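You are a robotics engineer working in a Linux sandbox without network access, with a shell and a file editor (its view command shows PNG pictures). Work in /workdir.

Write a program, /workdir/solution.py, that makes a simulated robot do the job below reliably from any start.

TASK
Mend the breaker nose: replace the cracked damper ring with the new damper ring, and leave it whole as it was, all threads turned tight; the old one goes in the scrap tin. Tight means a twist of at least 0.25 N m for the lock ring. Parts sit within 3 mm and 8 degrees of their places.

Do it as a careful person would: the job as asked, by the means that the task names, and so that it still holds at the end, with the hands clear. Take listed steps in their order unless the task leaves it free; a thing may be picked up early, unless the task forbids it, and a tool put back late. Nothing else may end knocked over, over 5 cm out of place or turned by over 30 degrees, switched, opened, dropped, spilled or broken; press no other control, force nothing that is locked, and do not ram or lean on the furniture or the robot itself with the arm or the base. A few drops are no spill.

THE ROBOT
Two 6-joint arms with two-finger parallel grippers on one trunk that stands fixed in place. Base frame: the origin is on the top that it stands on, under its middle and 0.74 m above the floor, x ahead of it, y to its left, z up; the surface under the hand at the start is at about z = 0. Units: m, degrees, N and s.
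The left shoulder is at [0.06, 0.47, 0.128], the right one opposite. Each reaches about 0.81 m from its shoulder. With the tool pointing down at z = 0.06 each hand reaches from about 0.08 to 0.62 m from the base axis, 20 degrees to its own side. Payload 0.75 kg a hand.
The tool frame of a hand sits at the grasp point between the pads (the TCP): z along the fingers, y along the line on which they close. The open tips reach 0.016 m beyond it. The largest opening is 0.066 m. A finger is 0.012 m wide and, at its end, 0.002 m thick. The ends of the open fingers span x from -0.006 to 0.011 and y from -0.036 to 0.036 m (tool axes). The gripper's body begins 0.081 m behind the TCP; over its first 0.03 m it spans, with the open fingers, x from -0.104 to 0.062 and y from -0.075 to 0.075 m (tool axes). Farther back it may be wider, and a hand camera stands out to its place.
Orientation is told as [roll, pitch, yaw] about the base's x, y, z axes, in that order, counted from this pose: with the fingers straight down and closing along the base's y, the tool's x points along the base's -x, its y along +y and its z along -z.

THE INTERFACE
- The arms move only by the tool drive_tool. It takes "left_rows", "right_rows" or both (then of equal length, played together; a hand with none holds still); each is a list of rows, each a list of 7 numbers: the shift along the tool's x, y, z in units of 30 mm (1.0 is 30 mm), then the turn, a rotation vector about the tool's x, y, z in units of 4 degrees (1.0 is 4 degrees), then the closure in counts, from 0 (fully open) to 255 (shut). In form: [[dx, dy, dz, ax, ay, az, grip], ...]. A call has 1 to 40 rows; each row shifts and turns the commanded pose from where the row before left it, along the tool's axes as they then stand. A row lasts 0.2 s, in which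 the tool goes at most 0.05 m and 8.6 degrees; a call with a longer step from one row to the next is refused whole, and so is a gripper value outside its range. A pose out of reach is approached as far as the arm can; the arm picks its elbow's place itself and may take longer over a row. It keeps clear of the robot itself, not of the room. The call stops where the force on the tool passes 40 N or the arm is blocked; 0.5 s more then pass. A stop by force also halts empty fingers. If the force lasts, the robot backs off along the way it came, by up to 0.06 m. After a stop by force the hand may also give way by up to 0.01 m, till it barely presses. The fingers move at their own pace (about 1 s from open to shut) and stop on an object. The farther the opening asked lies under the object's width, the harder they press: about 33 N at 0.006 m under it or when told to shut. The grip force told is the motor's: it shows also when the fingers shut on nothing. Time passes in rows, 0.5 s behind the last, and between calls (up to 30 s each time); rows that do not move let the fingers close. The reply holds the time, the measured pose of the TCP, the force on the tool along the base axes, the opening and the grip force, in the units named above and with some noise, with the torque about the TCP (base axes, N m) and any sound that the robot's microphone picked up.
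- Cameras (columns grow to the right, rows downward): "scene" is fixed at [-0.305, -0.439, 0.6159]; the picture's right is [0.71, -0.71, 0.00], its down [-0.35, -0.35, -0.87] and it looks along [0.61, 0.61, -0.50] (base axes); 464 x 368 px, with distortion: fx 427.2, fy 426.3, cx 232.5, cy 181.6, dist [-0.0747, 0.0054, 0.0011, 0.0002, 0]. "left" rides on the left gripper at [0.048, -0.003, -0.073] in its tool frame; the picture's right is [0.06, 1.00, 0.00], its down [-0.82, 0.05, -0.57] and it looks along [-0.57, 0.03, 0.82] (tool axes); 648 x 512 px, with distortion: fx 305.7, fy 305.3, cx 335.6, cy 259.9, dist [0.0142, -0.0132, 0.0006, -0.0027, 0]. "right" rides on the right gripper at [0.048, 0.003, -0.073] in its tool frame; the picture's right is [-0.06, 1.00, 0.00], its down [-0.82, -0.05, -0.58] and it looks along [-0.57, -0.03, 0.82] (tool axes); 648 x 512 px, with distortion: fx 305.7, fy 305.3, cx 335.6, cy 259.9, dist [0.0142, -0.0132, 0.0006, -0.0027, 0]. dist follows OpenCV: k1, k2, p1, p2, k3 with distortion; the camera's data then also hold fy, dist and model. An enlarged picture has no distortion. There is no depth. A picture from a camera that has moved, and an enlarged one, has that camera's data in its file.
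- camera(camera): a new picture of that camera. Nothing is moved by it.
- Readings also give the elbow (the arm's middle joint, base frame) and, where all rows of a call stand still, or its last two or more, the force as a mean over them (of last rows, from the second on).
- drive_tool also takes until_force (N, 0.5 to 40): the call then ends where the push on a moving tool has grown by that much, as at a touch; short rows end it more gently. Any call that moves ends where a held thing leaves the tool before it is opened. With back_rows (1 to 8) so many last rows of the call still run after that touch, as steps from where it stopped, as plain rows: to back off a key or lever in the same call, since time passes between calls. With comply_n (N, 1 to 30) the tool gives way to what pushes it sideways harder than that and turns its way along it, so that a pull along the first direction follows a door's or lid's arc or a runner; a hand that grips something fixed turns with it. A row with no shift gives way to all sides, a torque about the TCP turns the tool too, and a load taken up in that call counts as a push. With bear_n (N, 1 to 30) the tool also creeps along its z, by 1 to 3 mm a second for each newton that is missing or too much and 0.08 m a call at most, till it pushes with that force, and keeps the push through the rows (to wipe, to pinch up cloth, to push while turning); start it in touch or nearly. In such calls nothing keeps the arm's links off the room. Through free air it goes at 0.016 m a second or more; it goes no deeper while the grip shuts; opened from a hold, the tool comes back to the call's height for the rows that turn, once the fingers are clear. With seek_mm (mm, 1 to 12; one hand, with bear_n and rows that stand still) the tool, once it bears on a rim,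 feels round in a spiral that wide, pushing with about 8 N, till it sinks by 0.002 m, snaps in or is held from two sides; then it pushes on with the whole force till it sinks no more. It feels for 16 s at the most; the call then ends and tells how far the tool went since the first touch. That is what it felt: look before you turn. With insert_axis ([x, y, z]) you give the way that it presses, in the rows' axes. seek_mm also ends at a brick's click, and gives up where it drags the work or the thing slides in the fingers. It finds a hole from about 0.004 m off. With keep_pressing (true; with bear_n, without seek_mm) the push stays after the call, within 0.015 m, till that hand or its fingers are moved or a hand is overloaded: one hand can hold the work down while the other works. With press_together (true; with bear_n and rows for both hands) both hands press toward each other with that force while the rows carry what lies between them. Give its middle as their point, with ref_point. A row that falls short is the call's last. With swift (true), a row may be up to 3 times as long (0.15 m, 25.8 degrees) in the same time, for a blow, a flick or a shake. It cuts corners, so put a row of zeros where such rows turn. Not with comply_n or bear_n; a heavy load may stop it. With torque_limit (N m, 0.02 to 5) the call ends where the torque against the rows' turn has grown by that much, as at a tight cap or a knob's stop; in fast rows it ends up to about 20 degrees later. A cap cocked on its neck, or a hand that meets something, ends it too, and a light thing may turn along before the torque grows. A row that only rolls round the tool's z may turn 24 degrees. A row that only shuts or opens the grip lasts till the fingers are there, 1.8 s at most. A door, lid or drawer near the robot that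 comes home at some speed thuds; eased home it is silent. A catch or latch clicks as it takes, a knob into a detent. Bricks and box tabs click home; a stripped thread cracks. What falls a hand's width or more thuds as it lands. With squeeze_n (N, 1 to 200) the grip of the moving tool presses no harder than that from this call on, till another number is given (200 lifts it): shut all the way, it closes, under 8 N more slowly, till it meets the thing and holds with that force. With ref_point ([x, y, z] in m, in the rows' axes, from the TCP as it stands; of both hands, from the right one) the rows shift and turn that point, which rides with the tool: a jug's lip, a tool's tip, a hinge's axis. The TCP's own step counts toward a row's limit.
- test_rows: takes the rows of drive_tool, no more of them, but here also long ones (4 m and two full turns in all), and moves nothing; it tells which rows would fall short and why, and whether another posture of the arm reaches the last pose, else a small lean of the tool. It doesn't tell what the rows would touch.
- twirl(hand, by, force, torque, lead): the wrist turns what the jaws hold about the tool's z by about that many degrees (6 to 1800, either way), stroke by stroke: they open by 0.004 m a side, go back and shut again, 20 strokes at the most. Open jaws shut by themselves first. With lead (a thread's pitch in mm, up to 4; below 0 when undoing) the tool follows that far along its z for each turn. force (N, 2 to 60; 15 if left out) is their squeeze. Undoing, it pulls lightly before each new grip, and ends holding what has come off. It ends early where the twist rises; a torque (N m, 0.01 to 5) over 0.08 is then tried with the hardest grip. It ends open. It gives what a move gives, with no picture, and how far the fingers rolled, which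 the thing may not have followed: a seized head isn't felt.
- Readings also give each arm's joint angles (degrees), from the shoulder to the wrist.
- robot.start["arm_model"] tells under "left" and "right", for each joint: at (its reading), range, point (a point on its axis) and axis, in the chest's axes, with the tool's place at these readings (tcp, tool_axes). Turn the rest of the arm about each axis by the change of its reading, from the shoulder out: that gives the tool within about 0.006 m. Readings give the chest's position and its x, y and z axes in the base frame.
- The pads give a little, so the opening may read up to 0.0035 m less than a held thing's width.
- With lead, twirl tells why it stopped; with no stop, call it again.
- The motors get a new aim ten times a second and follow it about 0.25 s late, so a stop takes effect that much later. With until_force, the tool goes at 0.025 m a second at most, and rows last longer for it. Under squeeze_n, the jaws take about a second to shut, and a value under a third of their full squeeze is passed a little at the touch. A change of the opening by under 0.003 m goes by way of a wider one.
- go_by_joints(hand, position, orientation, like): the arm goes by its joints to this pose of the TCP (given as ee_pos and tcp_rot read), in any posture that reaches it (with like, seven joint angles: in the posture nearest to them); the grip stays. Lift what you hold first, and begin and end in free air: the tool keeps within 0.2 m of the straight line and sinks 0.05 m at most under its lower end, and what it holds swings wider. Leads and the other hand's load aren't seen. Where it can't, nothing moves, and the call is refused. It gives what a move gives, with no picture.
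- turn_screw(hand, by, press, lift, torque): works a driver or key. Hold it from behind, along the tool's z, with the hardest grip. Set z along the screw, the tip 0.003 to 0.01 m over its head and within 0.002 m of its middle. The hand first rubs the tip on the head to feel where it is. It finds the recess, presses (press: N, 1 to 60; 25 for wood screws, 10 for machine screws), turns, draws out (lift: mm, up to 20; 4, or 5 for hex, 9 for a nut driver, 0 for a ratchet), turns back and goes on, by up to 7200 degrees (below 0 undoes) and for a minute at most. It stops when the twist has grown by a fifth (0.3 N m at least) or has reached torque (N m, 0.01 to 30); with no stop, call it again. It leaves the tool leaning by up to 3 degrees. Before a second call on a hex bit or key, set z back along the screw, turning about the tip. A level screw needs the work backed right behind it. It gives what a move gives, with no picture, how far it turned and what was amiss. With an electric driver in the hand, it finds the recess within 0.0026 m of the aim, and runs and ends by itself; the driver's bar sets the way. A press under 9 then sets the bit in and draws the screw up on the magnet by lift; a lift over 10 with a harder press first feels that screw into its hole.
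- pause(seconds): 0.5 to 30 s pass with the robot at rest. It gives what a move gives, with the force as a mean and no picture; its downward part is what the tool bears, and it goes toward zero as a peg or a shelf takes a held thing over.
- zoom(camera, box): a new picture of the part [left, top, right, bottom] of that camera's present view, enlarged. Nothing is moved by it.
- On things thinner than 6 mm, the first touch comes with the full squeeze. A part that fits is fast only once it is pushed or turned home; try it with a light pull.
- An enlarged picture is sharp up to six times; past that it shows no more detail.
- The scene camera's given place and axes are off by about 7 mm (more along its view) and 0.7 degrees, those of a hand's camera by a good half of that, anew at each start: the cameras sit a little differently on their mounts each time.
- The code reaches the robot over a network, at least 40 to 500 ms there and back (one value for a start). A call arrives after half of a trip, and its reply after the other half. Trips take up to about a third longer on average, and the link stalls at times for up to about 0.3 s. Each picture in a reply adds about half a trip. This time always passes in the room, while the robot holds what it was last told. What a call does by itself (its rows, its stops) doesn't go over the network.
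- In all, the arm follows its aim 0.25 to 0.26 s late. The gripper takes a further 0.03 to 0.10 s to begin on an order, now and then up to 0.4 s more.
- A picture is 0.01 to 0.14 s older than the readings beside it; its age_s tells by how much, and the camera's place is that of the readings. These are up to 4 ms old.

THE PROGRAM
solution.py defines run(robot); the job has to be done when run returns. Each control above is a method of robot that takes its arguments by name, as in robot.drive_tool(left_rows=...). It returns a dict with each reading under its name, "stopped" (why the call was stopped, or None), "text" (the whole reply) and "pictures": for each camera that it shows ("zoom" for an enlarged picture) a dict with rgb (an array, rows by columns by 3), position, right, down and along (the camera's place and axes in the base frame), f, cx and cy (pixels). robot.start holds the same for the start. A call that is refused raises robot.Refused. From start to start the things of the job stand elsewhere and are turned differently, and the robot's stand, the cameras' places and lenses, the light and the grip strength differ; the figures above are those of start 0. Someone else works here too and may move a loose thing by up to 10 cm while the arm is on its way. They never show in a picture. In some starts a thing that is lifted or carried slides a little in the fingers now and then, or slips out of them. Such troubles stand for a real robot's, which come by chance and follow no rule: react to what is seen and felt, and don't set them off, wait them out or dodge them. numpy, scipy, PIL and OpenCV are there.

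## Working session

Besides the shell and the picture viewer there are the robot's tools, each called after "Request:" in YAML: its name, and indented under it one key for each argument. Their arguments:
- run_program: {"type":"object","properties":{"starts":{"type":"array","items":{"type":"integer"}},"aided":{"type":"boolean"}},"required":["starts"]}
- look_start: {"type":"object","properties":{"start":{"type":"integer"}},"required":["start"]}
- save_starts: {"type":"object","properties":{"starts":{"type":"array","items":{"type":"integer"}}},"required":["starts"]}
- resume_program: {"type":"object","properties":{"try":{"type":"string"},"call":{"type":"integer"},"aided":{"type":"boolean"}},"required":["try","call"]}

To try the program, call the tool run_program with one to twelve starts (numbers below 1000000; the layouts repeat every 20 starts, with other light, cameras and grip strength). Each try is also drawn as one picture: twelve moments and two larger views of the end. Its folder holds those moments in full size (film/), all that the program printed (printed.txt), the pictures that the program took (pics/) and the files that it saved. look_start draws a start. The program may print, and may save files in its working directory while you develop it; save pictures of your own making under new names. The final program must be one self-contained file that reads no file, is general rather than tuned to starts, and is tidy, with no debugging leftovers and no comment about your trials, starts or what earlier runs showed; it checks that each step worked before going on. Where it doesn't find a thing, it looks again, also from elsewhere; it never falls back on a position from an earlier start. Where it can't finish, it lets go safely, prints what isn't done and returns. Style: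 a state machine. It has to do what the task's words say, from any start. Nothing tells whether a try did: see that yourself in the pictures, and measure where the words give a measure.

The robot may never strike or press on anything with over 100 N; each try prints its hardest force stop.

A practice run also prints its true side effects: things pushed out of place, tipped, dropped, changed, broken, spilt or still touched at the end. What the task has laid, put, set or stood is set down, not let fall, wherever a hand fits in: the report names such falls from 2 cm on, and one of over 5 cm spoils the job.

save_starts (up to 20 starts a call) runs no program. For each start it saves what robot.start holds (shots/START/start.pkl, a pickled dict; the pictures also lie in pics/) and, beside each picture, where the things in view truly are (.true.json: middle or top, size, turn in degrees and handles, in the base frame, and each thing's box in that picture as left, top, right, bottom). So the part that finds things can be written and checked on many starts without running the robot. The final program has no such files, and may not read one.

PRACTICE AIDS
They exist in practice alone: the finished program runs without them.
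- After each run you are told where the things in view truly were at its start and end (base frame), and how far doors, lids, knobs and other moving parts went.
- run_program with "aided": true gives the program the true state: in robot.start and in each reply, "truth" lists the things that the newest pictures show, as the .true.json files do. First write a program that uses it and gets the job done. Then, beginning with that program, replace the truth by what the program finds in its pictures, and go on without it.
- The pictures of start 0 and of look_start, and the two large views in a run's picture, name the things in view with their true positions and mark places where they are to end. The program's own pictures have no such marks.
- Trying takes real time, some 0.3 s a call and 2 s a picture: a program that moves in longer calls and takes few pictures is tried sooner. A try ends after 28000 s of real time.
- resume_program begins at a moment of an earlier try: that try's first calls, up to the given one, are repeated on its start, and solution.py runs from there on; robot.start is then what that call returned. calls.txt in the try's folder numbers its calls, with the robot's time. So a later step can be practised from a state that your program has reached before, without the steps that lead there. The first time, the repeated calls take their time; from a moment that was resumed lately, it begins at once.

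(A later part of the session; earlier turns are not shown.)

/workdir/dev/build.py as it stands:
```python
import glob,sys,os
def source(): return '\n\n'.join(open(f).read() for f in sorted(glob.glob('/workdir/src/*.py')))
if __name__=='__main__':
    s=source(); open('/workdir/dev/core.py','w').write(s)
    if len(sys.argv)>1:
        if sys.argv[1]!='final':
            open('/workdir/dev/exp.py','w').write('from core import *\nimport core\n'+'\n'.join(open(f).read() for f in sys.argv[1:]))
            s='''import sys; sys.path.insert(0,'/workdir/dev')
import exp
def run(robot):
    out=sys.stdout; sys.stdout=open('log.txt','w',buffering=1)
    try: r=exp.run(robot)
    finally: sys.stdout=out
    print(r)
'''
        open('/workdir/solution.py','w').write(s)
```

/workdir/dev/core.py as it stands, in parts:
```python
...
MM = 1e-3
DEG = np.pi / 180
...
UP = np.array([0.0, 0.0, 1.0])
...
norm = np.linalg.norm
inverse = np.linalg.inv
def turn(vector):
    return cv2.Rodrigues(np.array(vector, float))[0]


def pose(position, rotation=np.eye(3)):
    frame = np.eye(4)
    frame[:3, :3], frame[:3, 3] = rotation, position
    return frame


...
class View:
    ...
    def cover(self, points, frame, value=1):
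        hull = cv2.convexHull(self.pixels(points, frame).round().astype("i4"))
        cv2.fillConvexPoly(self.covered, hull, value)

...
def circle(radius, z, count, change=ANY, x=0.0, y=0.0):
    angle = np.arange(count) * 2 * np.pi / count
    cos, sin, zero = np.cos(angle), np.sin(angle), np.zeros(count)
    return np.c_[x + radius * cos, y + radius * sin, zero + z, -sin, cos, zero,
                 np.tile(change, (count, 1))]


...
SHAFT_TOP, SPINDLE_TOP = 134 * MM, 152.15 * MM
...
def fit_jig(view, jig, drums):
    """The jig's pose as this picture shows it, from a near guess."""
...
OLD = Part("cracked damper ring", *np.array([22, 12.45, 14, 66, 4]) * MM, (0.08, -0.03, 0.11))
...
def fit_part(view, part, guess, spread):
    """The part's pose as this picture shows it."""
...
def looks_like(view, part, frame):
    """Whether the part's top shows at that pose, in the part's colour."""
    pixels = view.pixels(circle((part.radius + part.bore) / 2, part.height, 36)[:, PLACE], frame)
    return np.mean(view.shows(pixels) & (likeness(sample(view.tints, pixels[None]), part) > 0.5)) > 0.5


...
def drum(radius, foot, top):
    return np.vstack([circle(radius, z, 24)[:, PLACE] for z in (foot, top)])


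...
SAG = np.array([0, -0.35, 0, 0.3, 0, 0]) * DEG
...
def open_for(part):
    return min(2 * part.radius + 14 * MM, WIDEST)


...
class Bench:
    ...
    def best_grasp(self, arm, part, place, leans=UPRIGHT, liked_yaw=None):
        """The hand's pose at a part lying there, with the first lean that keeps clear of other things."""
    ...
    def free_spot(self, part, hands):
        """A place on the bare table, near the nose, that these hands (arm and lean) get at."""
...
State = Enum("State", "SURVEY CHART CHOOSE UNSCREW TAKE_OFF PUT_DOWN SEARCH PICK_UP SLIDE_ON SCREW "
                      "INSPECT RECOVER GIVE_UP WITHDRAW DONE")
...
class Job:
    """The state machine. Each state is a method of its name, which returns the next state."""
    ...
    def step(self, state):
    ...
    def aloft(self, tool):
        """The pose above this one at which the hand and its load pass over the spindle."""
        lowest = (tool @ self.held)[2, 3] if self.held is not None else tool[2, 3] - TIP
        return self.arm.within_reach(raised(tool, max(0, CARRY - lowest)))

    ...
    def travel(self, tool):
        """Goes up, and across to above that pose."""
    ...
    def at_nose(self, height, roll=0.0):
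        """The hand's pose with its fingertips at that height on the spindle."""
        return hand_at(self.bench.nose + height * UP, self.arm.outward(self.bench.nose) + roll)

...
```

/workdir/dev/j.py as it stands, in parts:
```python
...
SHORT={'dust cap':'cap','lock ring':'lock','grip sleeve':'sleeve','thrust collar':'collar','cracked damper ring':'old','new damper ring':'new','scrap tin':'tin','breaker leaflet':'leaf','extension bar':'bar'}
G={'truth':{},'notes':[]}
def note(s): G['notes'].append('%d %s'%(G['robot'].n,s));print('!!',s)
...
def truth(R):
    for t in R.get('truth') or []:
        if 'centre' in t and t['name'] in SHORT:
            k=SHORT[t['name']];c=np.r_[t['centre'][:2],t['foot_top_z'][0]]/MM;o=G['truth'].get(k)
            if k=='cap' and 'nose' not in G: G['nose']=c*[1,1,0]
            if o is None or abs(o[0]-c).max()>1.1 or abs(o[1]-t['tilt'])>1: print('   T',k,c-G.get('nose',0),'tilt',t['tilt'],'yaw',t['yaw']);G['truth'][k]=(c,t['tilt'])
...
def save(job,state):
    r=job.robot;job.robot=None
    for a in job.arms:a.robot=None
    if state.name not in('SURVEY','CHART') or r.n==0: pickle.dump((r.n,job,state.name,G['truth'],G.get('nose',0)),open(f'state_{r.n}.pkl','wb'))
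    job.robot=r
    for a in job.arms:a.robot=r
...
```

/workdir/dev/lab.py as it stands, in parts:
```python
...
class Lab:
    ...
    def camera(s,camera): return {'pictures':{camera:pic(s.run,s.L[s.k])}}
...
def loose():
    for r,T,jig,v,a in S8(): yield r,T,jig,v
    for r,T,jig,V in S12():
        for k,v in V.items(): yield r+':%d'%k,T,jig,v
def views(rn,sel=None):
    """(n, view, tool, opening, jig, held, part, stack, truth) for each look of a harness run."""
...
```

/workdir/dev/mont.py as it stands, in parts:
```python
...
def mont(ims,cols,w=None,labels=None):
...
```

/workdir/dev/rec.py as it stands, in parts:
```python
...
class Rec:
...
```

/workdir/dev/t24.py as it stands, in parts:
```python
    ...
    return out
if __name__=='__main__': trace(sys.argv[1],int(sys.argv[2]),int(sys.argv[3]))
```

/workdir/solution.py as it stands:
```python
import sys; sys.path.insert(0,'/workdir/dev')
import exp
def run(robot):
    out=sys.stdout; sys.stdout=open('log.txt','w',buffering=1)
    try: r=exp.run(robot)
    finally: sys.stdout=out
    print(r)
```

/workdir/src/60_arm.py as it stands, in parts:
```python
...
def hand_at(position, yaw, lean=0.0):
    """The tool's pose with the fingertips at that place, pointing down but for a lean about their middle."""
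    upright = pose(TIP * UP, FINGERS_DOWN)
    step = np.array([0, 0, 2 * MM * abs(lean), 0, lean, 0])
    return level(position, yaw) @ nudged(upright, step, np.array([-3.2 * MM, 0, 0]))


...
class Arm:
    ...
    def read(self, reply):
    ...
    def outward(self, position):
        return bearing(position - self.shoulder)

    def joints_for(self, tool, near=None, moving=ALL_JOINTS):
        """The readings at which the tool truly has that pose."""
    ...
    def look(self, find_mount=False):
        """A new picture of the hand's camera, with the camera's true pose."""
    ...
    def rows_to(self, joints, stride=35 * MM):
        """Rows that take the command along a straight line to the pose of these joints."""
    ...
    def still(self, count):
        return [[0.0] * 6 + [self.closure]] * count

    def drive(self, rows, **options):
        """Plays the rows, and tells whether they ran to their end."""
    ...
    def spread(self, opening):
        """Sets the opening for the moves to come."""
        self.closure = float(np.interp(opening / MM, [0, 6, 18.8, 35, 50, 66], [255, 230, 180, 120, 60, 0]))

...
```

```bash
cd /workdir && cat src/20_edges.py src/30_fingers.py src/35_table.py; sed -n 1,30p src/40_jig.py
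```

```text
# ---------------------------------------------------------------- pictures and edge fitting

RED, YELLOW, LIGHT = 0, 1, 2


def tints_of(rgb):
    """How much redder, yellower and lighter than the wooden table each pixel is."""
    red, green, blue = np.moveaxis(np.log(rgb + 8), -1, 0)
    tints = np.dstack([red - green, green - blue, (red + green + blue) / 3])
    warm = tints[(tints[..., RED] > 0.06) & (tints[..., YELLOW] > 0.18) & (tints[..., LIGHT] > 4.2)]
    return tints - np.median(warm, 0) if len(warm) else tints


class View:
    """A picture with its lens, the pose of its camera and the pixels that the hand covers."""

    def __init__(self, picture):
        self.rgb = picture["rgb"]
        self.smooth = cv2.GaussianBlur(self.rgb.astype("f4"), (0, 0), 0.8)
        self.tints = tints_of(self.smooth)
        self.size = np.array(self.rgb.shape[1::-1])
        self.focal = np.array([picture["f"], picture.get("fy", picture["f"])])
        self.centre = np.array([picture["cx"], picture["cy"]])
        self.distortion = picture.get("dist", np.zeros(5))
        axes = np.array([picture["right"], picture["down"], picture["along"]]).T
        self.camera = pose(picture["position"], Rotation.from_matrix(axes).as_matrix())
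        self.covered = np.zeros(self.rgb.shape[:2], "u1")

    def pixels(self, points, frame=np.eye(4)):
        """Where points, given in that frame, show in the picture."""
        seen = carried(inverse(self.camera) @ frame, points)
        depth = np.maximum(seen[..., 2], MM)
        x, y = seen[..., 0] / depth, seen[..., 1] / depth
        k1, k2, p1, p2, k3 = self.distortion
        r = np.minimum(x * x + y * y, 3)
        gain = 1 + r * (k1 + r * (k2 + r * k3))
        bent = [x * gain + 2 * p1 * x * y + p2 * (r + 2 * x * x),
                y * gain + 2 * p2 * x * y + p1 * (r + 2 * y * y)]
        return np.stack(bent, -1) * self.focal + self.centre

    def shows(self, pixels, margin=3):
        inside = np.clip(pixels, margin, self.size - 1 - margin)
        column, row = np.moveaxis(inside.round().astype(int), -1, 0)
        return (inside == pixels).all(-1) & (self.covered[row, column] == 0)

    def cover(self, points, frame, value=1):
        hull = cv2.convexHull(self.pixels(points, frame).round().astype("i4"))
        cv2.fillConvexPoly(self.covered, hull, value)

    def eye(self, frame):
        """The camera's place in that frame."""
        return carried(inverse(frame), self.camera[:3, 3])


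def sample(image, pixels, how=cv2.INTER_LINEAR):
    return cv2.remap(image, pixels.astype("f4"), None, how, borderMode=cv2.BORDER_REPLICATE)


# An outline is an array with a row for each of its points: the place, the direction of the edge,
# and how log red, green and blue change from the edge's left to its right (zeros: any way).
PLACE, ALONG, CHANGE = slice(0, 3), slice(3, 6), slice(6, 9)
ANY, BRIGHTER = (0, 0, 0), (1, 1, 1)
Fit = namedtuple("Fit", "frame share count information")


def hit_count(fit):
    return fit.count


def line(start, end, count, change=ANY, span=(0, 1)):
    start, way = np.array(start, float), np.subtract(end, start)
    places = start + way * np.linspace(*span, count)[:, None]
    return np.c_[places, np.tile([*way / norm(way), *change], (count, 1))]


def polygon(corners, z, trim, spacing, change=ANY):
    sides = []
    for start, end in zip(corners, np.roll(corners, -1, 0)):
        length = norm(end - start)
        count = max(5, int(length / spacing))
        sides.append(line([*start, z], [*end, z], count, change, (trim / length, 1 - trim / length)))
    return np.vstack(sides)


def rectangle(x_from, x_to, half_y, *rest):
    return polygon([(x_from, -half_y), (x_to, -half_y), (x_to, half_y), (x_from, half_y)], *rest)


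def circle(radius, z, count, change=ANY, x=0.0, y=0.0):
    angle = np.arange(count) * 2 * np.pi / count
    cos, sin, zero = np.cos(angle), np.sin(angle), np.zeros(count)
    return np.c_[x + radius * cos, y + radius * sin, zero + z, -sin, cos, zero,
                 np.tile(change, (count, 1))]


def facing(outline, eye):
    """Which points of a level, anticlockwise outline have their outer wall toward the eye."""
    return ((eye - outline[:, PLACE]) * np.cross(outline[:, ALONG], UP)).sum(1) > 0


def behind(points, eye, drums):
    """Which points the drums (radius, foot, top; round the z axis) hide from the eye."""
    hidden = np.zeros(len(points), bool)
    ray = eye - points
    nearest = -(points[:, :2] * ray[:, :2]).sum(1) / (ray[:, :2] ** 2).sum(1)
    for radius, foot, top in drums:
        limits = [np.clip((z - points[:, 2]) / ray[:, 2], 0, 1) for z in (foot, top)]
        closest = points[:, :2] + np.clip(nearest, *limits)[:, None] * ray[:, :2]
        hidden |= (top > points[:, 2] + MM / 2) & (norm(closest, axis=1) < radius)
    return hidden


def cross_directions(view, outline, frame):
    """An outline's pixels, and there the directions along and across it."""
    pixels = view.pixels(outline[:, PLACE], frame)
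    along = view.pixels(outline[:, PLACE] + 1e-4 * outline[:, ALONG], frame) - pixels
    along /= norm(along, axis=1)[:, None] + 1e-12
    return pixels, along, along[:, ::-1] * [-1, 1]


def nearest_edges(view, outline, frame, reach):
    """For each point, the best edge within reach (pixels): its pixel, normal and weight."""
    pixels, along, across = cross_directions(view, outline, frame)
    steps = np.arange(-reach - 2, reach + 2.01, 0.5)
    scan = pixels[:, None] + steps[:, None] * across[:, None]
    colours = np.mean([sample(view.smooth, scan + aside * along[:, None], cv2.INTER_CUBIC)
                       for aside in (-1.2, 0, 1.2)], 0)
    strength = norm(colours[:, 2:] - colours[:, :-2], axis=2)
    logs = np.log(np.maximum(colours, 0) + 10)
    agreement = np.einsum("nkc,nc->nk", logs[:, 2:] - logs[:, :-2], outline[:, CHANGE])
    score = np.where(outline[:, CHANGE].any(1)[:, None],
                     np.sqrt(100 * np.maximum(agreement, 0) * strength), strength)[:, 1:-1]
    before, here, after = strength[:, :-2], strength[:, 1:-1], strength[:, 2:]
    score = score * ((here >= before) & (here > after)) * np.exp(-0.5 * (steps[2:-2] / reach) ** 2)
    best = np.arange(len(pixels)), score.argmax(1)
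    fine = 0.25 * (before - after) / np.minimum(before - 2 * here + after, -1e-6)
    found = pixels + (steps[2:-2][best[1]] + np.clip(fine[best], -0.5, 0.5))[:, None] * across
    weight = np.minimum(1, score[best] / 12) * (score[best] > 2.5) * view.shows(found)
    return found, across, weight


def fit_outline(view, outline_at, guess, spread, reaches, pivot=None, start=None):
    """Moves a thing from its guessed pose till its outline lies on the picture's edges.

    outline_at(frame) gives the points that show at that pose; spread tells how far off
    the guess may be along and about each of its own axes.
    """
    def frame_at(x):
        return guess @ nudged(np.eye(4), x, pivot)

    def misses(x):
        return ((view.pixels(outline[:, PLACE], frame_at(x)) - found) * across).sum(1)

    x = np.zeros(6) if start is None else np.array(start, float)
    prior = np.diag(1 / np.square(spread))
    for reach in reaches:
        outline = outline_at(frame_at(x))
        outline = outline[view.shows(view.pixels(outline[:, PLACE], frame_at(x)))]
        if len(outline) < 12:
            return Fit(guess, 0.0, 0, 0 * prior)
        found, across, weight = nearest_edges(view, outline, frame_at(x), reach)
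        for scale in reach / np.array([2, 3, 4]):
            miss, slope = slopes(misses, x)
            trust = weight / (1 + (miss / scale) ** 2) ** 2 / scale ** 2
            information = slope.T @ (slope * trust[:, None])
            x = x - np.linalg.solve(information + prior, slope.T @ (miss * trust) + prior @ x)
    hits = (abs(misses(x)) < 0.4 * reaches[-1]) & (weight > 0)
    return Fit(frame_at(x), hits.mean(), hits.sum(), information)
# ---------------------------------------------------------------- the fingers in a hand's picture

def finger_outline(opening):
    edges = []
    for side in (-1, 1):
        outer_top, outer_tip, near_tip, far_tip, far_top = (
            (np.array(corner) * MM + [0, opening / 2, 0]) * [1, side, 1] for corner in
            [(14.32, 15.44, -15), (8.12, 1.94, 16), (8.12, -0.06, 16), (-1.74, -0.06, 16.1),
             (-25.92, 6.69, -50)])
        finger = np.vstack([line(outer_tip, outer_top, 20, BRIGHTER, (0.05, 0.9)),
                            line(far_tip, near_tip, 10, BRIGHTER, (0.15, 0.85)),
                            line(far_top, far_tip, 24, BRIGHTER, (0, 0.96))])
        finger[:, ALONG] *= -side
        edges.append(finger)
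    return np.vstack(edges)


def fit_fingers(view, tool, opening):
    """The tool's pose as the picture of its empty fingers shows it."""
    outline = finger_outline(opening)
    across = cross_directions(view, outline, tool)[2]
    light = cv2.GaussianBlur(np.clip(view.smooth.max(2), 45, 90), (0, 0), 3)
    shifts = np.mgrid[-7:8, -7:8, -7:8].reshape(3, -1).T * 2 * MM
    pixels = view.pixels(outline[:, PLACE] + shifts[:, None], tool)
    contrast = (sample(light, pixels + 4 * across) - sample(light, pixels - 4 * across)).mean(1)
    return fit_outline(view, lambda frame: outline, tool, [4 * MM] * 3 + [0.3 * DEG] * 3,
                       (12, 8, 5, 3, 2, 2), view.eye(tool), [*shifts[contrast.argmax()], 0, 0, 0])


def cover_fingers(view, tool, opening):
    corners = np.array([(9, -0.5, 16.5), (9, 2.5, 16.5), (-2.5, -0.5, 16.5), (-27, 6, -50),
                        (15.5, 16, -15), (18, 45, -45), (-20, 45, -55)]) * MM
    for side in (-1, 1):
        view.cover((corners + [0, opening / 2, 0]) * [1, side, 1], tool)
# ---------------------------------------------------------------- the table seen from above

CELL = 2 * MM
TABLE = np.dstack(np.mgrid[-0.06:0.6:CELL, -0.44:0.44:CELL, 0:1])
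PATCH = np.dstack(np.mgrid[-50:51, -50:51, 0:1]) * CELL


def from_above(view, z):
    """The picture's tints laid on the table's cells at that height, and which cells it shows."""
    pixels = view.pixels(TABLE + z * UP)
    return sample(view.tints, pixels), view.shows(pixels)


def wooden(tints):
    red, yellow, light = np.moveaxis(tints, -1, 0)
    return (abs(red) < 0.08) & (abs(yellow) < 0.11) & (red + yellow > -0.13) & (light > -1)


def blurred(chart, width):
    return cv2.GaussianBlur(chart.astype("f4"), (0, 0), width / CELL)


def depth_in(region):
    """How far each cell lies inside the region."""
    return CELL * cv2.distanceTransform(region.astype("u1"), cv2.DIST_L2, 5)


def at_cells(chart, points):
    return sample(chart.astype("f4"), np.atleast_2d(points - TABLE[0, 0])[None, :, 1::-1] / CELL)[0]


def around(position, radius):
    return norm((TABLE - position)[..., :2], axis=2) < radius


def peaks(score, count, apart):
    """The places of a chart's highest scores."""
    score = score.copy()
    for _ in range(count):
        best = np.unravel_index(score.argmax(), score.shape)
        if score[best] <= 0:
            return
        yield TABLE[best]
        score[around(TABLE[best], apart)] = 0
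# ---------------------------------------------------------------- the jig in a picture

SHAFT_TOP, SPINDLE_TOP = 134 * MM, 152.15 * MM
TO_BLUE = (-1, 0, 1)
PLATE = rectangle(-56.1 * MM, 56.1 * MM, 62 * MM, 7.3 * MM, 6 * MM, 4 * MM, (1, 0, -1))
LABEL = rectangle(-53.56 * MM, -42.37 * MM, 35.08 * MM, 7.9 * MM, 1.5 * MM, 3 * MM, (-1, -0.5, 0.5))
FLANGE = rectangle(-35.9 * MM, 35.9 * MM, 35.9 * MM, 17.6 * MM, 9 * MM, 5 * MM, TO_BLUE)
WASHERS = np.vstack([circle(6.87 * MM, 8.9 * MM, 16, TO_BLUE, x * MM, y * MM)
                     for x in (-46, 46) for y in (-52, 52)])
SOCKET = polygon(circle(5.94 * MM, 0, 6)[:, :2], SPINDLE_TOP, MM, MM, BRIGHTER)
JIG_DRUMS = np.array([(30, 17, 58), (23, 58, 66), (13, 66, 133), (9, 133, 151)]) * MM


def jig_outline(eye, drums, details):
    """The jig's edges that show from the eye, past the drums of the parts on it."""
    if details:
        edges = [rim[~facing(rim, eye)] for rim in (PLATE, FLANGE, WASHERS)]
    else:
        edges = [PLATE.copy()]
        edges[0][facing(PLATE, eye), 2] = 0
    outline = np.vstack([*edges, LABEL])
    outline = outline[~behind(outline[:, PLACE], eye, [*JIG_DRUMS, *drums])]
    return np.vstack([outline, SOCKET]) if details else outline


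def slide_onto_plate(view, jig, drums):
    """The jig's pose, swung about the camera till the plate's outline meets the blue plate."""
    eye = view.eye(jig)
    outline = jig_outline(eye, drums, False)[::2]
    warmth = np.log(view.smooth[..., 0] + 10) - np.log(view.smooth[..., 2] + 10)
```

```bash
cd /workdir/dev && cat > t26.py <<'E'
from lab import *
ims=[]
for n,v,tool,op,jig,held,part,stack,T in views('020_start125',[110,120,129,157]):
    ims.append(v.rgb[:,:,::-1].copy())
cv2.imwrite('../v/a.png',mont(ims,2,648))
E
python3 t26.py
```

```text
(no output)
```

View /workdir/v/a.png

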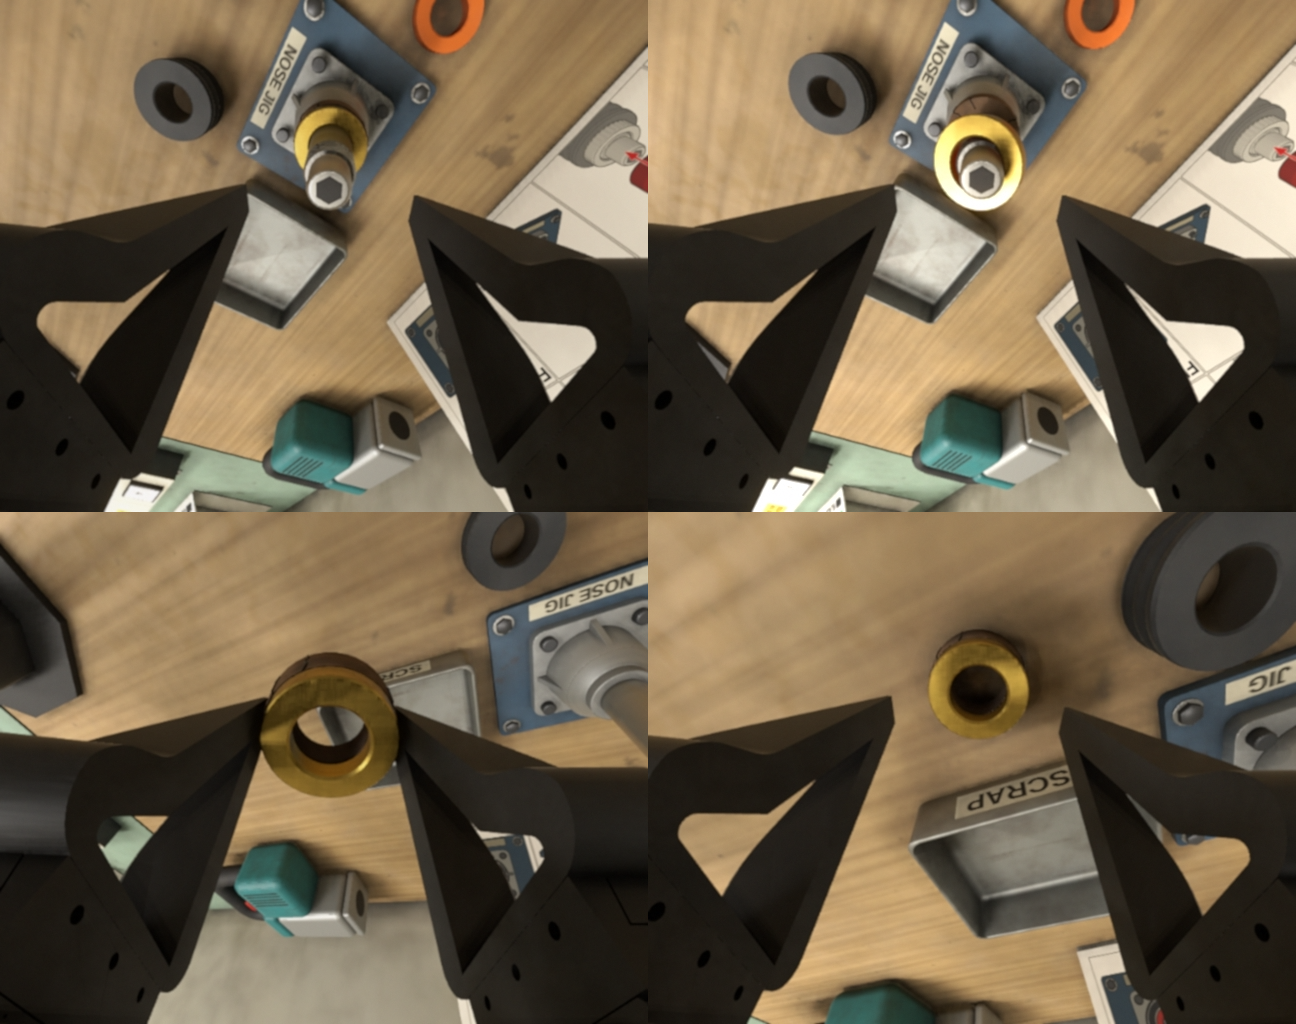

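```bash
cd /workdir && grep -h "spindle [a-z]* " runs/01[789]*/log.txt runs/020*/log.txt | grep "^   spindle" | awk '{print $2, ($3=="None"?"None":"seen")}' | sort | uniq -c
cat > dev/x_drop.py <<'E'
# experiment: let every part fall on its way, and take pictures of where it lies
def true_place(k):
    return G['truth'][k][0]-G['nose']
def let_fall(job,rng):
    a=job.arm;b=job.bench;p=job.part
    try: place=b.free_spot(p,{(a,0.0)})
    except Trouble: place=b.tin[:3,3]
    tool=job.aloft(b.best_grasp(a,p,place,[0.0]).tool)
    rows=a.rows_to(a.joints_for(tool)+SAG)+a.still(3);k=int(rng.choice([0,0,1,1,2,3]))
    a.spread(open_for(p))
    if rng.random()<.3:
        rows=a.still(1)+rows;k=0
    rows=[r[:6]+[a.closure if i>=k else r[6]] for i,r in enumerate(rows)]
    a.drive(rows);job.held=None;job.robot.pause(seconds=3);job.look()
    job.travel(job.at_nose(.24));job.look()
    job.robot.camera(camera='scene');truth(job.robot.last)
    q=true_place(SHORT[p.name]);note('%s k%d %s r %.0f tilt %d'%(SHORT[p.name],k,q,norm(q[:2]),G['truth'][SHORT[p.name]][1]))
    q=b.nose+q*[MM,MM,0];b.loose[p]=q
    for roll in (-60,60):
        try: job.travel(hand_at(q+.2*UP,a.outward(q)+roll*DEG));job.look()
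        except Trouble as t: print(t)
    return norm(q-b.nose)<.012
def run(robot):
    robot=G['robot']=Rec(robot);truth(robot.start);job=G['job']=Job(robot);G['views']=open('views.pkl','wb')
    rng=np.random.default_rng(int(abs(robot.start['right_force'][0]*1e4+robot.start['right_ee_pos'][0]*1e6)));state=State.SURVEY
    while state!=State.DONE:
        save(job,state);print('==',robot.n,state.name)
        if state==State.PUT_DOWN:
            if let_fall(job,rng) or job.part==OLD: break
            state=State.CHOOSE
        state=job.step(state)
    return [n for n in G['notes'] if 'heard' not in n]
E
python3 dev/build.py dev/j.py dev/x_drop.py
```

```text
     42 cap seen
      2 collar None
     43 collar seen
      1 lock None
     88 lock seen
      1 new None
     44 new seen
     11 old None
     43 sleeve seen
```

Request:
run_program:
  starts: [131,132,133,134,135,136,137,138]
  aided: true

```text
start 131: the program ran to its end; ended at 84 s after 48 calls; force stops 0; side effects: none; picture: runs/021_start131/film.png
truly, at the start (base frame, m): new damper ring middle [0.071, 0.117, 0.007], turned 94.0 degrees; thrust collar middle [0.235, -0.01, 0.084], turned -90.0 degrees; grip sleeve middle [0.235, -0.01, 0.105], turned -90.0 degrees; lock ring middle [0.235, -0.01, 0.127], turned -90.0 degrees; dust cap middle [0.235, -0.01, 0.145], turned -90.0 degrees; cracked damper ring middle [0.235, -0.01, 0.073], turned -90.0 degrees; scrap tin top [0.248, -0.245, 0.004], turned -117.0 degrees; scrap tin middle [0.248, -0.245, 0.018], turned -117.0 degrees; breaker leaflet middle [0.507, 0.106, 0.133], turned -88.0 degrees; demolition breaker middle [0.489, -0.424, 0.04], turned -90.0 degrees
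truly, at the end (base frame, m): new damper ring middle [0.071, 0.117, 0.007], turned 94.0 degrees; thrust collar middle [0.235, -0.01, 0.084], turned -90.0 degrees; grip sleeve middle [0.235, -0.01, 0.105], turned -90.0 degrees; lock ring middle [0.235, -0.01, 0.127], turned -90.0 degrees; dust cap middle [0.239, -0.009, 0.157], turned -36.0 degrees; cracked damper ring middle [0.235, -0.01, 0.073], turned -90.0 degrees; scrap tin top [0.248, -0.245, 0.004], turned -117.0 degrees; breaker leaflet middle [0.507, 0.106, 0.133], turned -88.0 degrees; scrap tin middle [0.248, -0.245, 0.018], turned -117.0 degrees
['44 cap k3 [  4.   1. 138.] r 4 tilt 22']

start 132: the program ran to its end; ended at 118 s after 52 calls; force stops 0; side effects: none; picture: runs/021_start132/film.png
truly, at the start (base frame, m): new damper ring middle [0.283, 0.162, 0.007], turned 31.0 degrees; thrust collar middle [0.285, 0.04, 0.084], turned -90.0 degrees; grip sleeve middle [0.285, 0.04, 0.105], turned -90.0 degrees; lock ring middle [0.285, 0.04, 0.127], turned -90.0 degrees; dust cap middle [0.285, 0.04, 0.145], turned -90.0 degrees; cracked damper ring middle [0.285, 0.04, 0.073], turned -90.0 degrees; scrap tin top [0.212, -0.148, 0.004], turned -92.0 degrees; breaker leaflet middle [0.478, 0.076, 0.133], turned -86.0 degrees; scrap tin middle [0.212, -0.148, 0.018], turned -92.0 degrees
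truly, at the end (base frame, m): new damper ring middle [0.283, 0.162, 0.007], turned 31.0 degrees; thrust collar middle [0.285, 0.04, 0.084], turned -90.0 degrees; grip sleeve middle [0.285, 0.04, 0.105], turned -90.0 degrees; lock ring middle [0.285, 0.04, 0.127], turned -90.0 degrees; dust cap middle [0.282, 0.044, 0.156], turned -86.0 degrees; cracked damper ring middle [0.285, 0.04, 0.073], turned -90.0 degrees; scrap tin top [0.212, -0.148, 0.004], turned -92.0 degrees; breaker leaflet middle [0.478, 0.076, 0.133], turned -86.0 degrees; scrap tin middle [0.212, -0.148, 0.018], turned -92.0 degrees; demolition breaker middle [0.539, -0.374, 0.04], turned -90.0 degrees
['48 cap k0 [ -3.   4. 137.] r 5 tilt 26']

start 133: the program ran to its end; ended at 110 s after 48 calls; force stops 0; side effects: none; picture: runs/021_start133/film.png
truly, at the start (base frame, m): new damper ring middle [0.344, 0.128, 0.007], turned -21.0 degrees; grip sleeve middle [0.285, -0.01, 0.105], turned -90.0 degrees; lock ring middle [0.285, -0.01, 0.127], turned -90.0 degrees; dust cap middle [0.285, -0.01, 0.145], turned -90.0 degrees; cracked damper ring middle [0.285, -0.01, 0.073], turned -90.0 degrees; scrap tin top [0.319, -0.171, 0.004], turned -94.0 degrees; scrap tin middle [0.319, -0.171, 0.018], turned -94.0 degrees; breaker leaflet middle [0.541, -0.001, 0.133], turned -85.0 degrees; demolition breaker middle [0.539, -0.424, 0.04], turned -90.0 degrees
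truly, at the end (base frame, m): new damper ring middle [0.344, 0.128, 0.007], turned -21.0 degrees; grip sleeve middle [0.285, -0.01, 0.105], turned -90.0 degrees; lock ring middle [0.285, -0.01, 0.127], turned -90.0 degrees; dust cap middle [0.285, -0.01, 0.146], turned -80.0 degrees; cracked damper ring middle [0.285, -0.01, 0.073], turned -90.0 degrees; scrap tin top [0.319, -0.171, 0.004], turned -94.0 degrees; scrap tin middle [0.319, -0.171, 0.018], turned -94.0 degrees; breaker leaflet middle [0.541, -0.001, 0.133], turned -85.0 degrees
['44 cap k1 [  0.   0. 135.] r 0 tilt 0']

start 134: the program ran to its end; ended at 97 s after 52 calls; force stops 0; side effects: none; picture: runs/021_start134/film.png
truly, at the start (base frame, m): new damper ring middle [0.247, -0.048, 0.007], turned -84.0 degrees; thrust collar middle [0.185, 0.04, 0.084], turned -90.0 degrees; grip sleeve middle [0.185, 0.04, 0.105], turned -90.0 degrees; lock ring middle [0.185, 0.04, 0.127], turned -90.0 degrees; dust cap middle [0.185, 0.04, 0.145], turned -90.0 degrees; cracked damper ring middle [0.185, 0.04, 0.073], turned -90.0 degrees; scrap tin top [0.136, -0.202, 0.004], turned -61.0 degrees; breaker leaflet middle [0.428, 0.077, 0.133], turned -82.0 degrees; scrap tin middle [0.136, -0.202, 0.018], turned -61.0 degrees; demolition breaker middle [0.439, -0.374, 0.04], turned -90.0 degrees
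truly, at the end (base frame, m): new damper ring middle [0.247, -0.048, 0.007], turned -84.0 degrees; thrust collar middle [0.185, 0.04, 0.084], turned -90.0 degrees; grip sleeve middle [0.185, 0.04, 0.105], turned -90.0 degrees; lock ring middle [0.185, 0.04, 0.127], turned -90.0 degrees; dust cap middle [0.181, 0.037, 0.156], turned -57.0 degrees; cracked damper ring middle [0.185, 0.04, 0.073], turned -90.0 degrees; scrap tin top [0.136, -0.202, 0.004], turned -61.0 degrees; breaker leaflet middle [0.428, 0.077, 0.133], turned -82.0 degrees; demolition breaker middle [0.439, -0.374, 0.04], turned -90.0 degrees; scrap tin middle [0.136, -0.202, 0.018], turned -61.0 degrees
['48 cap k2 [ -4.  -3. 139.] r 5 tilt 26']

start 135: the program ran to its end; ended at 199 s after 113 calls; force stops 0; side effects: none; picture: runs/021_start135/film.png
truly, at the start (base frame, m): new damper ring middle [0.147, 0.024, 0.007], turned 61.0 degrees; grip sleeve middle [0.235, -0.01, 0.105], turned -90.0 degrees; lock ring middle [0.235, -0.01, 0.127], turned -90.0 degrees; dust cap middle [0.235, -0.01, 0.145], turned -90.0 degrees; cracked damper ring middle [0.235, -0.01, 0.073], turned -90.0 degrees; scrap tin top [0.275, -0.226, 0.004], turned -90.0 degrees; scrap tin middle [0.275, -0.226, 0.018], turned -90.0 degrees; demolition breaker middle [0.489, -0.424, 0.04], turned -90.0 degrees; breaker leaflet middle [0.444, 0.132, 0.133], turned -78.0 degrees
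truly, at the end (base frame, m): new damper ring middle [0.147, 0.024, 0.007], turned 61.0 degrees; thrust collar middle [0.235, -0.01, 0.085], turned -90.0 degrees; grip sleeve middle [0.235, -0.01, 0.105], turned -90.0 degrees; lock ring middle [0.235, -0.01, 0.131], turned 41.0 degrees; dust cap middle [-0.045, 0.187, 0.017], turned 135.0 degrees; cracked damper ring middle [0.235, -0.01, 0.073], turned -90.0 degrees; scrap tin top [0.275, -0.226, 0.004], turned -90.0 degrees; breaker leaflet middle [0.444, 0.132, 0.133], turned -78.0 degrees; scrap tin middle [0.275, -0.226, 0.018], turned -90.0 degrees
['45 cap k1 [-280.  197.   -6.] r 342 tilt 90', '109 lock k0 [  0.   0. 125.] r 0 tilt 0']

start 136: the program ran to its end; ended at 106 s after 50 calls; force stops 0; side effects: none; picture: runs/021_start136/film.png
truly, at the start (base frame, m): new damper ring middle [0.295, 0.205, 0.007], turned -72.0 degrees; thrust collar middle [0.285, 0.04, 0.084], turned -90.0 degrees; grip sleeve middle [0.285, 0.04, 0.105], turned -90.0 degrees; lock ring middle [0.285, 0.04, 0.127], turned -90.0 degrees; dust cap middle [0.285, 0.04, 0.145], turned -90.0 degrees; cracked damper ring middle [0.285, 0.04, 0.073], turned -90.0 degrees; scrap tin top [0.233, -0.143, 0.004], turned -64.0 degrees; breaker leaflet middle [0.491, 0.0, 0.133], turned -87.0 degrees; scrap tin middle [0.233, -0.143, 0.018], turned -64.0 degrees
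truly, at the end (base frame, m): new damper ring middle [0.295, 0.205, 0.007], turned -72.0 degrees; thrust collar middle [0.285, 0.04, 0.084], turned -90.0 degrees; grip sleeve middle [0.285, 0.04, 0.105], turned -90.0 degrees; lock ring middle [0.285, 0.04, 0.127], turned -90.0 degrees; dust cap middle [0.285, 0.04, 0.146], turned -83.0 degrees; cracked damper ring middle [0.285, 0.04, 0.073], turned -90.0 degrees; scrap tin top [0.233, -0.143, 0.004], turned -64.0 degrees; breaker leaflet middle [0.491, 0.0, 0.133], turned -87.0 degrees; scrap tin middle [0.233, -0.143, 0.018], turned -64.0 degrees; demolition breaker middle [0.539, -0.374, 0.04], turned -90.0 degrees
['46 cap k0 [  0.   0. 135.] r 0 tilt 0']

start 137: the program ran to its end; ended at 102 s after 48 calls; force stops 0; side effects: none; picture: runs/021_start137/film.png
truly, at the start (base frame, m): new damper ring middle [0.113, 0.086, 0.007], turned -110.0 degrees; thrust collar middle [0.235, -0.01, 0.084], turned -90.0 degrees; grip sleeve middle [0.235, -0.01, 0.105], turned -90.0 degrees; lock ring middle [0.235, -0.01, 0.127], turned -90.0 degrees; dust cap middle [0.235, -0.01, 0.145], turned -90.0 degrees; cracked damper ring middle [0.235, -0.01, 0.073], turned -90.0 degrees; scrap tin top [0.182, -0.2, 0.004], turned -102.0 degrees; breaker leaflet middle [0.453, 0.078, 0.133], turned -81.0 degrees; scrap tin middle [0.182, -0.2, 0.018], turned -102.0 degrees; demolition breaker middle [0.489, -0.424, 0.04], turned -90.0 degrees
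truly, at the end (base frame, m): new damper ring middle [0.113, 0.086, 0.007], turned -110.0 degrees; thrust collar middle [0.235, -0.01, 0.084], turned -90.0 degrees; grip sleeve middle [0.235, -0.01, 0.105], turned -90.0 degrees; lock ring middle [0.235, -0.01, 0.127], turned -90.0 degrees; dust cap middle [0.235, -0.01, 0.146], turned -90.0 degrees; cracked damper ring middle [0.235, -0.01, 0.073], turned -90.0 degrees; scrap tin top [0.182, -0.2, 0.004], turned -102.0 degrees; breaker leaflet middle [0.453, 0.078, 0.133], turned -81.0 degrees; scrap tin middle [0.182, -0.2, 0.018], turned -102.0 degrees
['44 cap k0 [  0.   0. 135.] r 0 tilt 0']

start 138: the program ran to its end; ended at 93 s after 48 calls; force stops 0; side effects: none; picture: runs/021_start138/film.png
truly, at the start (base frame, m): new damper ring middle [0.114, -0.018, 0.007], turned 36.0 degrees; grip sleeve middle [0.235, -0.01, 0.105], turned -90.0 degrees; lock ring middle [0.235, -0.01, 0.127], turned -90.0 degrees; dust cap middle [0.235, -0.01, 0.145], turned -90.0 degrees; cracked damper ring middle [0.235, -0.01, 0.073], turned -90.0 degrees; scrap tin top [0.174, -0.243, 0.004], turned -123.0 degrees; scrap tin middle [0.174, -0.243, 0.018], turned -123.0 degrees; breaker leaflet middle [0.481, 0.038, 0.133], turned -85.0 degrees; demolition breaker middle [0.489, -0.424, 0.04], turned -90.0 degrees
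truly, at the end (base frame, m): new damper ring middle [0.114, -0.018, 0.007], turned 36.0 degrees; thrust collar middle [0.235, -0.01, 0.084], turned -90.0 degrees; grip sleeve middle [0.235, -0.01, 0.105], turned -90.0 degrees; lock ring middle [0.235, -0.01, 0.127], turned -90.0 degrees; dust cap middle [0.236, -0.009, 0.155], turned -89.0 degrees; cracked damper ring middle [0.235, -0.01, 0.073], turned -90.0 degrees; scrap tin top [0.174, -0.243, 0.004], turned -123.0 degrees; breaker leaflet middle [0.481, 0.038, 0.133], turned -85.0 degrees; scrap tin middle [0.174, -0.243, 0.018], turned -123.0 degrees
['44 cap k0 [  1.   1. 140.] r 1 tilt 12']
```

```bash
cd /workdir/dev && cat > t27.py <<'E'
from lab import *
import re
from multiprocessing import Pool
cv2.setNumThreads(1)
def fits_on(view,part,jig,tilts,spread):
    fingers,fits=view.covered,[]
    for foot in np.arange(part.seat+3*MM,SHAFT_TOP+14*MM,10*MM):
        top=foot+part.height;view.covered=fingers.copy()
        for radius,end in [(14*MM,SHAFT_TOP),(10.5*MM,SPINDLE_TOP)]:
            if top<end: view.cover(drum(radius,top-3*MM,end),jig)
        for tilt in tilts:
            fit=fit_part(view,part,pose(jig[:3,3]+foot*UP,turn(tilt)),spread)
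            if fit.share>.5 and fit.count>15: fits.append((fit,looks_like(view,part,fit.frame)))
    view.covered=fingers
    return fits
def show(fs,jig):
    if not fs: return 'None'
    f,l=max(fs,key=lambda x:x[0].count);return '%.2f %d %s tilt %.0f %s'%(f.share,f.count,(f.frame[:3,3]-jig[:3,3])/MM,np.arccos(min(1,f.frame[2,2]))/DEG,'' if l else 'NOCOL')
def job(a):
    run,n=a
    for n,v,tool,op,jig,held,part,stack,T in views(run,[n]):
        f=fit_jig(v,jig,[(p.radius+MM,p.seat,p.seat+p.height) for p in stack]);v.camera=jig@inverse(f.frame)@v.camera
        t=time.time();A=fits_on(v,part,jig,[0*UP],[.4*MM,.4*MM,3*MM,DEG,DEG]);t1=time.time()
        B=fits_on(v,part,jig,circle(19*DEG,0,6)[:,:3],[.8*MM,.8*MM,3*MM,6*DEG,6*DEG])
        tt=T.get(part.name)
        return f"{run} {n} {part.name[:8]} true {tt and (round((tt['centre'][2]-part.height/2)*1e3),tt['tilt'])} | L {show([x for x in A if x[1]],jig)} | C {show([x for x in B if x[1]],jig)} | any {show(B,jig)} | {t1-t:.1f} {time.time()-t1:.1f}s"
def cases(runs):
    for r in runs:
        n=None
        for l in open(r+'/log.txt'):
            if re.match(r'\d+ look',l): n=int(l.split()[0])
            if l.startswith('   spindle'): yield r.split('/')[-1],n
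if __name__=='__main__':
    C=[('020_start125',120)]
    for r in sorted(glob.glob('../runs/021_*')):
        ls=open(r+'/log.txt').read();k=[int(x) for x in re.findall(r'let_fall[^\n]*\n(?:   T[^\n]*\n|!![^\n]*\n)*(\d+) look',ls)]
        C+=[(r.split('/')[-1],x) for x in (k[:1]+k[2:4] if r[-3:] in('131','132','134','138') else [])]
    C+=list(cases(['../runs/020_start124','../runs/020_start90','../runs/017_start36']))
    for s in Pool(2).imap(job,C): print(re.sub(' +',' ',s))
E
python3 t27.py
```

```text
020_start125 120 thrust c true (128, 18) | L None | C None | any 0.96 66 [ 0.5 -0.7 127.2] tilt 17 NOCOL | 0.2 1.3s
021_start131 41 dust cap true (146, 22) | L None | C None | any None | 0.0 0.1s
021_start131 46 dust cap true (146, 22) | L None | C 0.83 85 [ -1.1 -0.4 147.4] tilt 22 | any 0.83 85 [ -1.1 -0.4 147.4] tilt 22 | 0.1 0.4s
021_start131 48 dust cap true (146, 22) | L None | C 0.70 80 [ -0. -0. 147.] tilt 23 | any 0.70 80 [ -0. -0. 147.] tilt 23 | 0.1 0.4s
021_start132 45 dust cap true (146, 26) | L None | C None | any None | 0.0 0.1s
021_start132 50 dust cap true (146, 26) | L None | C 0.70 81 [ 0.1 0.1 146.8] tilt 25 | any 0.70 81 [ 0.1 0.1 146.8] tilt 25 | 0.1 0.4s
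021_start132 52 dust cap true (146, 26) | L None | C None | any None | 0.1 0.4s
021_start134 45 dust cap true (146, 26) | L None | C None | any None | 0.0 0.1s
021_start134 50 dust cap true (146, 26) | L None | C 0.60 61 [ -1.3 -0.7 143.9] tilt 23 | any 0.60 61 [ -1.3 -0.7 143.9] tilt 23 | 0.1 0.4s
021_start134 52 dust cap true (146, 26) | L None | C 0.65 74 [ 0. -0.1 146.9] tilt 26 | any 0.65 74 [ 0. -0.1 146.9] tilt 26 | 0.1 0.4s
021_start138 41 dust cap true (144, 12) | L None | C None | any None | 0.0 0.1s
021_start138 46 dust cap true (144, 12) | L None | C 0.56 63 [ -0.9 -0.6 144.3] tilt 16 | any 0.56 63 [ -0.9 -0.6 144.3] tilt 16 | 0.1 0.4s
021_start138 48 dust cap true (144, 12) | L None | C None | any None | 0.1 0.4s
020_start124 180 new damp true (66, 0) | L 0.69 18 [ 0.3 0. 67.6] tilt 0 | C 0.55 29 [ 1.5 0.2 85.8] tilt 15 | any 0.55 29 [ 1.5 0.2 85.8] tilt 15 | 0.2 1.5s
020_start124 206 thrust c true (80, 0) | L 0.77 20 [-0. 0. 80.4] tilt 0 | C 0.70 31 [ 1. 0.1 82.6] tilt 17 | any 0.70 31 [ 1. 0.1 82.6] tilt 17 | 0.2 1.3s
020_start124 228 grip sle true (89, 0) | L 0.91 41 [ 0.1 0.3 87.6] tilt 1 | C 0.68 34 [ 0.1 -0. 84.3] tilt 7 | any 0.68 34 [ 0.1 -0. 84.3] tilt 7 | 0.2 1.2s
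020_start124 248 lock rin true (125, 0) | L 0.91 64 [ 0. 0. 124.8] tilt 0 | C 0.61 44 [ 0.4 0. 124.4] tilt 6 | any 0.61 44 [ 0.4 0. 124.4] tilt 6 | 0.1 0.6s
020_start124 286 lock rin true (121, 0) | L 0.73 43 [ -0.1 -0.3 121.1] tilt 1 | C 0.78 47 [ 0.1 1.5 121.2] tilt 10 | any 0.78 47 [ 0.1 1.5 121.2] tilt 10 | 0.1 0.6s
020_start124 309 dust cap true (134, 0) | L 0.60 69 [ 0. 0.1 133.6] tilt 0 | C None | any None | 0.1 0.4s
020_start90 224 new damp true (66, 0) | L 1.00 25 [ 0. 0.3 64.8] tilt 1 | C 0.67 32 [ 2.1 0.7 66.3] tilt 16 | any 0.67 32 [ 2.1 0.7 66.3] tilt 16 | 0.2 1.5s
020_start90 245 thrust c true (80, 0) | L 0.81 21 [-0.5 -0.3 80.3] tilt 1 | C 0.66 27 [-0.6 1.6 89.6] tilt 20 | any 0.66 27 [-0.6 1.6 89.6] tilt 20 | 0.2 1.3s
020_start90 264 grip sle true (89, 0) | L 0.76 35 [ 0. 0.4 88.3] tilt 1 | C 0.51 27 [-0.6 0.1 84.8] tilt 10 | any 0.51 27 [-0.6 0.1 84.8] tilt 10 | 0.2 1.2s
020_start90 285 lock rin true (125, 0) | L 0.84 56 [ 0. 0.1 124.9] tilt 0 | C 0.51 39 [ 1.1 0.5 124.9] tilt 14 | any 0.51 39 [ 1.1 0.5 124.9] tilt 14 | 0.1 0.6s
020_start90 322 lock rin true (121, 0) | L 0.77 49 [ 0. 0. 120.5] tilt 1 | C 0.89 51 [ 0.2 0.7 120.4] tilt 5 | any 0.89 51 [ 0.2 0.7 120.4] tilt 5 | 0.1 0.6s
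020_start90 345 dust cap true (134, 0) | L 0.62 71 [ 0. -0. 134.1] tilt 0 | C None | any None | 0.1 0.4s
017_start36 204 new damp true (66, 0) | L 0.85 22 [-0.1 -0.1 65.5] tilt 0 | C 0.74 29 [-0.9 -3.6 71.9] tilt 19 | any 0.74 29 [-0.9 -3.6 71.9] tilt 19 | 0.2 1.5s
017_start36 219 thrust c true (0, 0) | L None | C None | any 0.83 39 [ 0.4 -0.2 80. ] tilt 15 NOCOL | 0.2 1.3s
017_start36 250 thrust c true (80, 0) | L 0.75 18 [ 0.2 -0.1 79.6] tilt 0 | C 0.62 30 [ 1.7 0. 99.1] tilt 29 | any 0.62 30 [ 1.7 0. 99.1] tilt 29 | 0.2 1.3s
017_start36 272 grip sle true (89, 0) | L 1.00 48 [ 0.5 -0.8 88. ] tilt 1 | C None | any 0.56 30 [-1.3 0.2 83.8] tilt 18 NOCOL | 0.2 1.2s
017_start36 303 lock rin true (125, 0) | L 0.87 58 [ 0.1 -0.1 124.7] tilt 0 | C 0.63 52 [ 0.4 -2.5 125.2] tilt 21 | any 0.63 52 [ 0.4 -2.5 125.2] tilt 21 | 0.1 0.6s
017_start36 347 lock rin true (121, 0) | L 0.86 48 [ 0. 0. 120.2] tilt 1 | C 0.86 51 [ 0.5 -0.9 119.5] tilt 5 | any 0.86 51 [ 0.5 -0.9 119.5] tilt 5 | 0.1 0.6s
017_start36 367 dust cap true (134, 0) | L 0.78 91 [ 0. -0.1 133.9] tilt 0 | C None | any None | 0.1 0.4s
```

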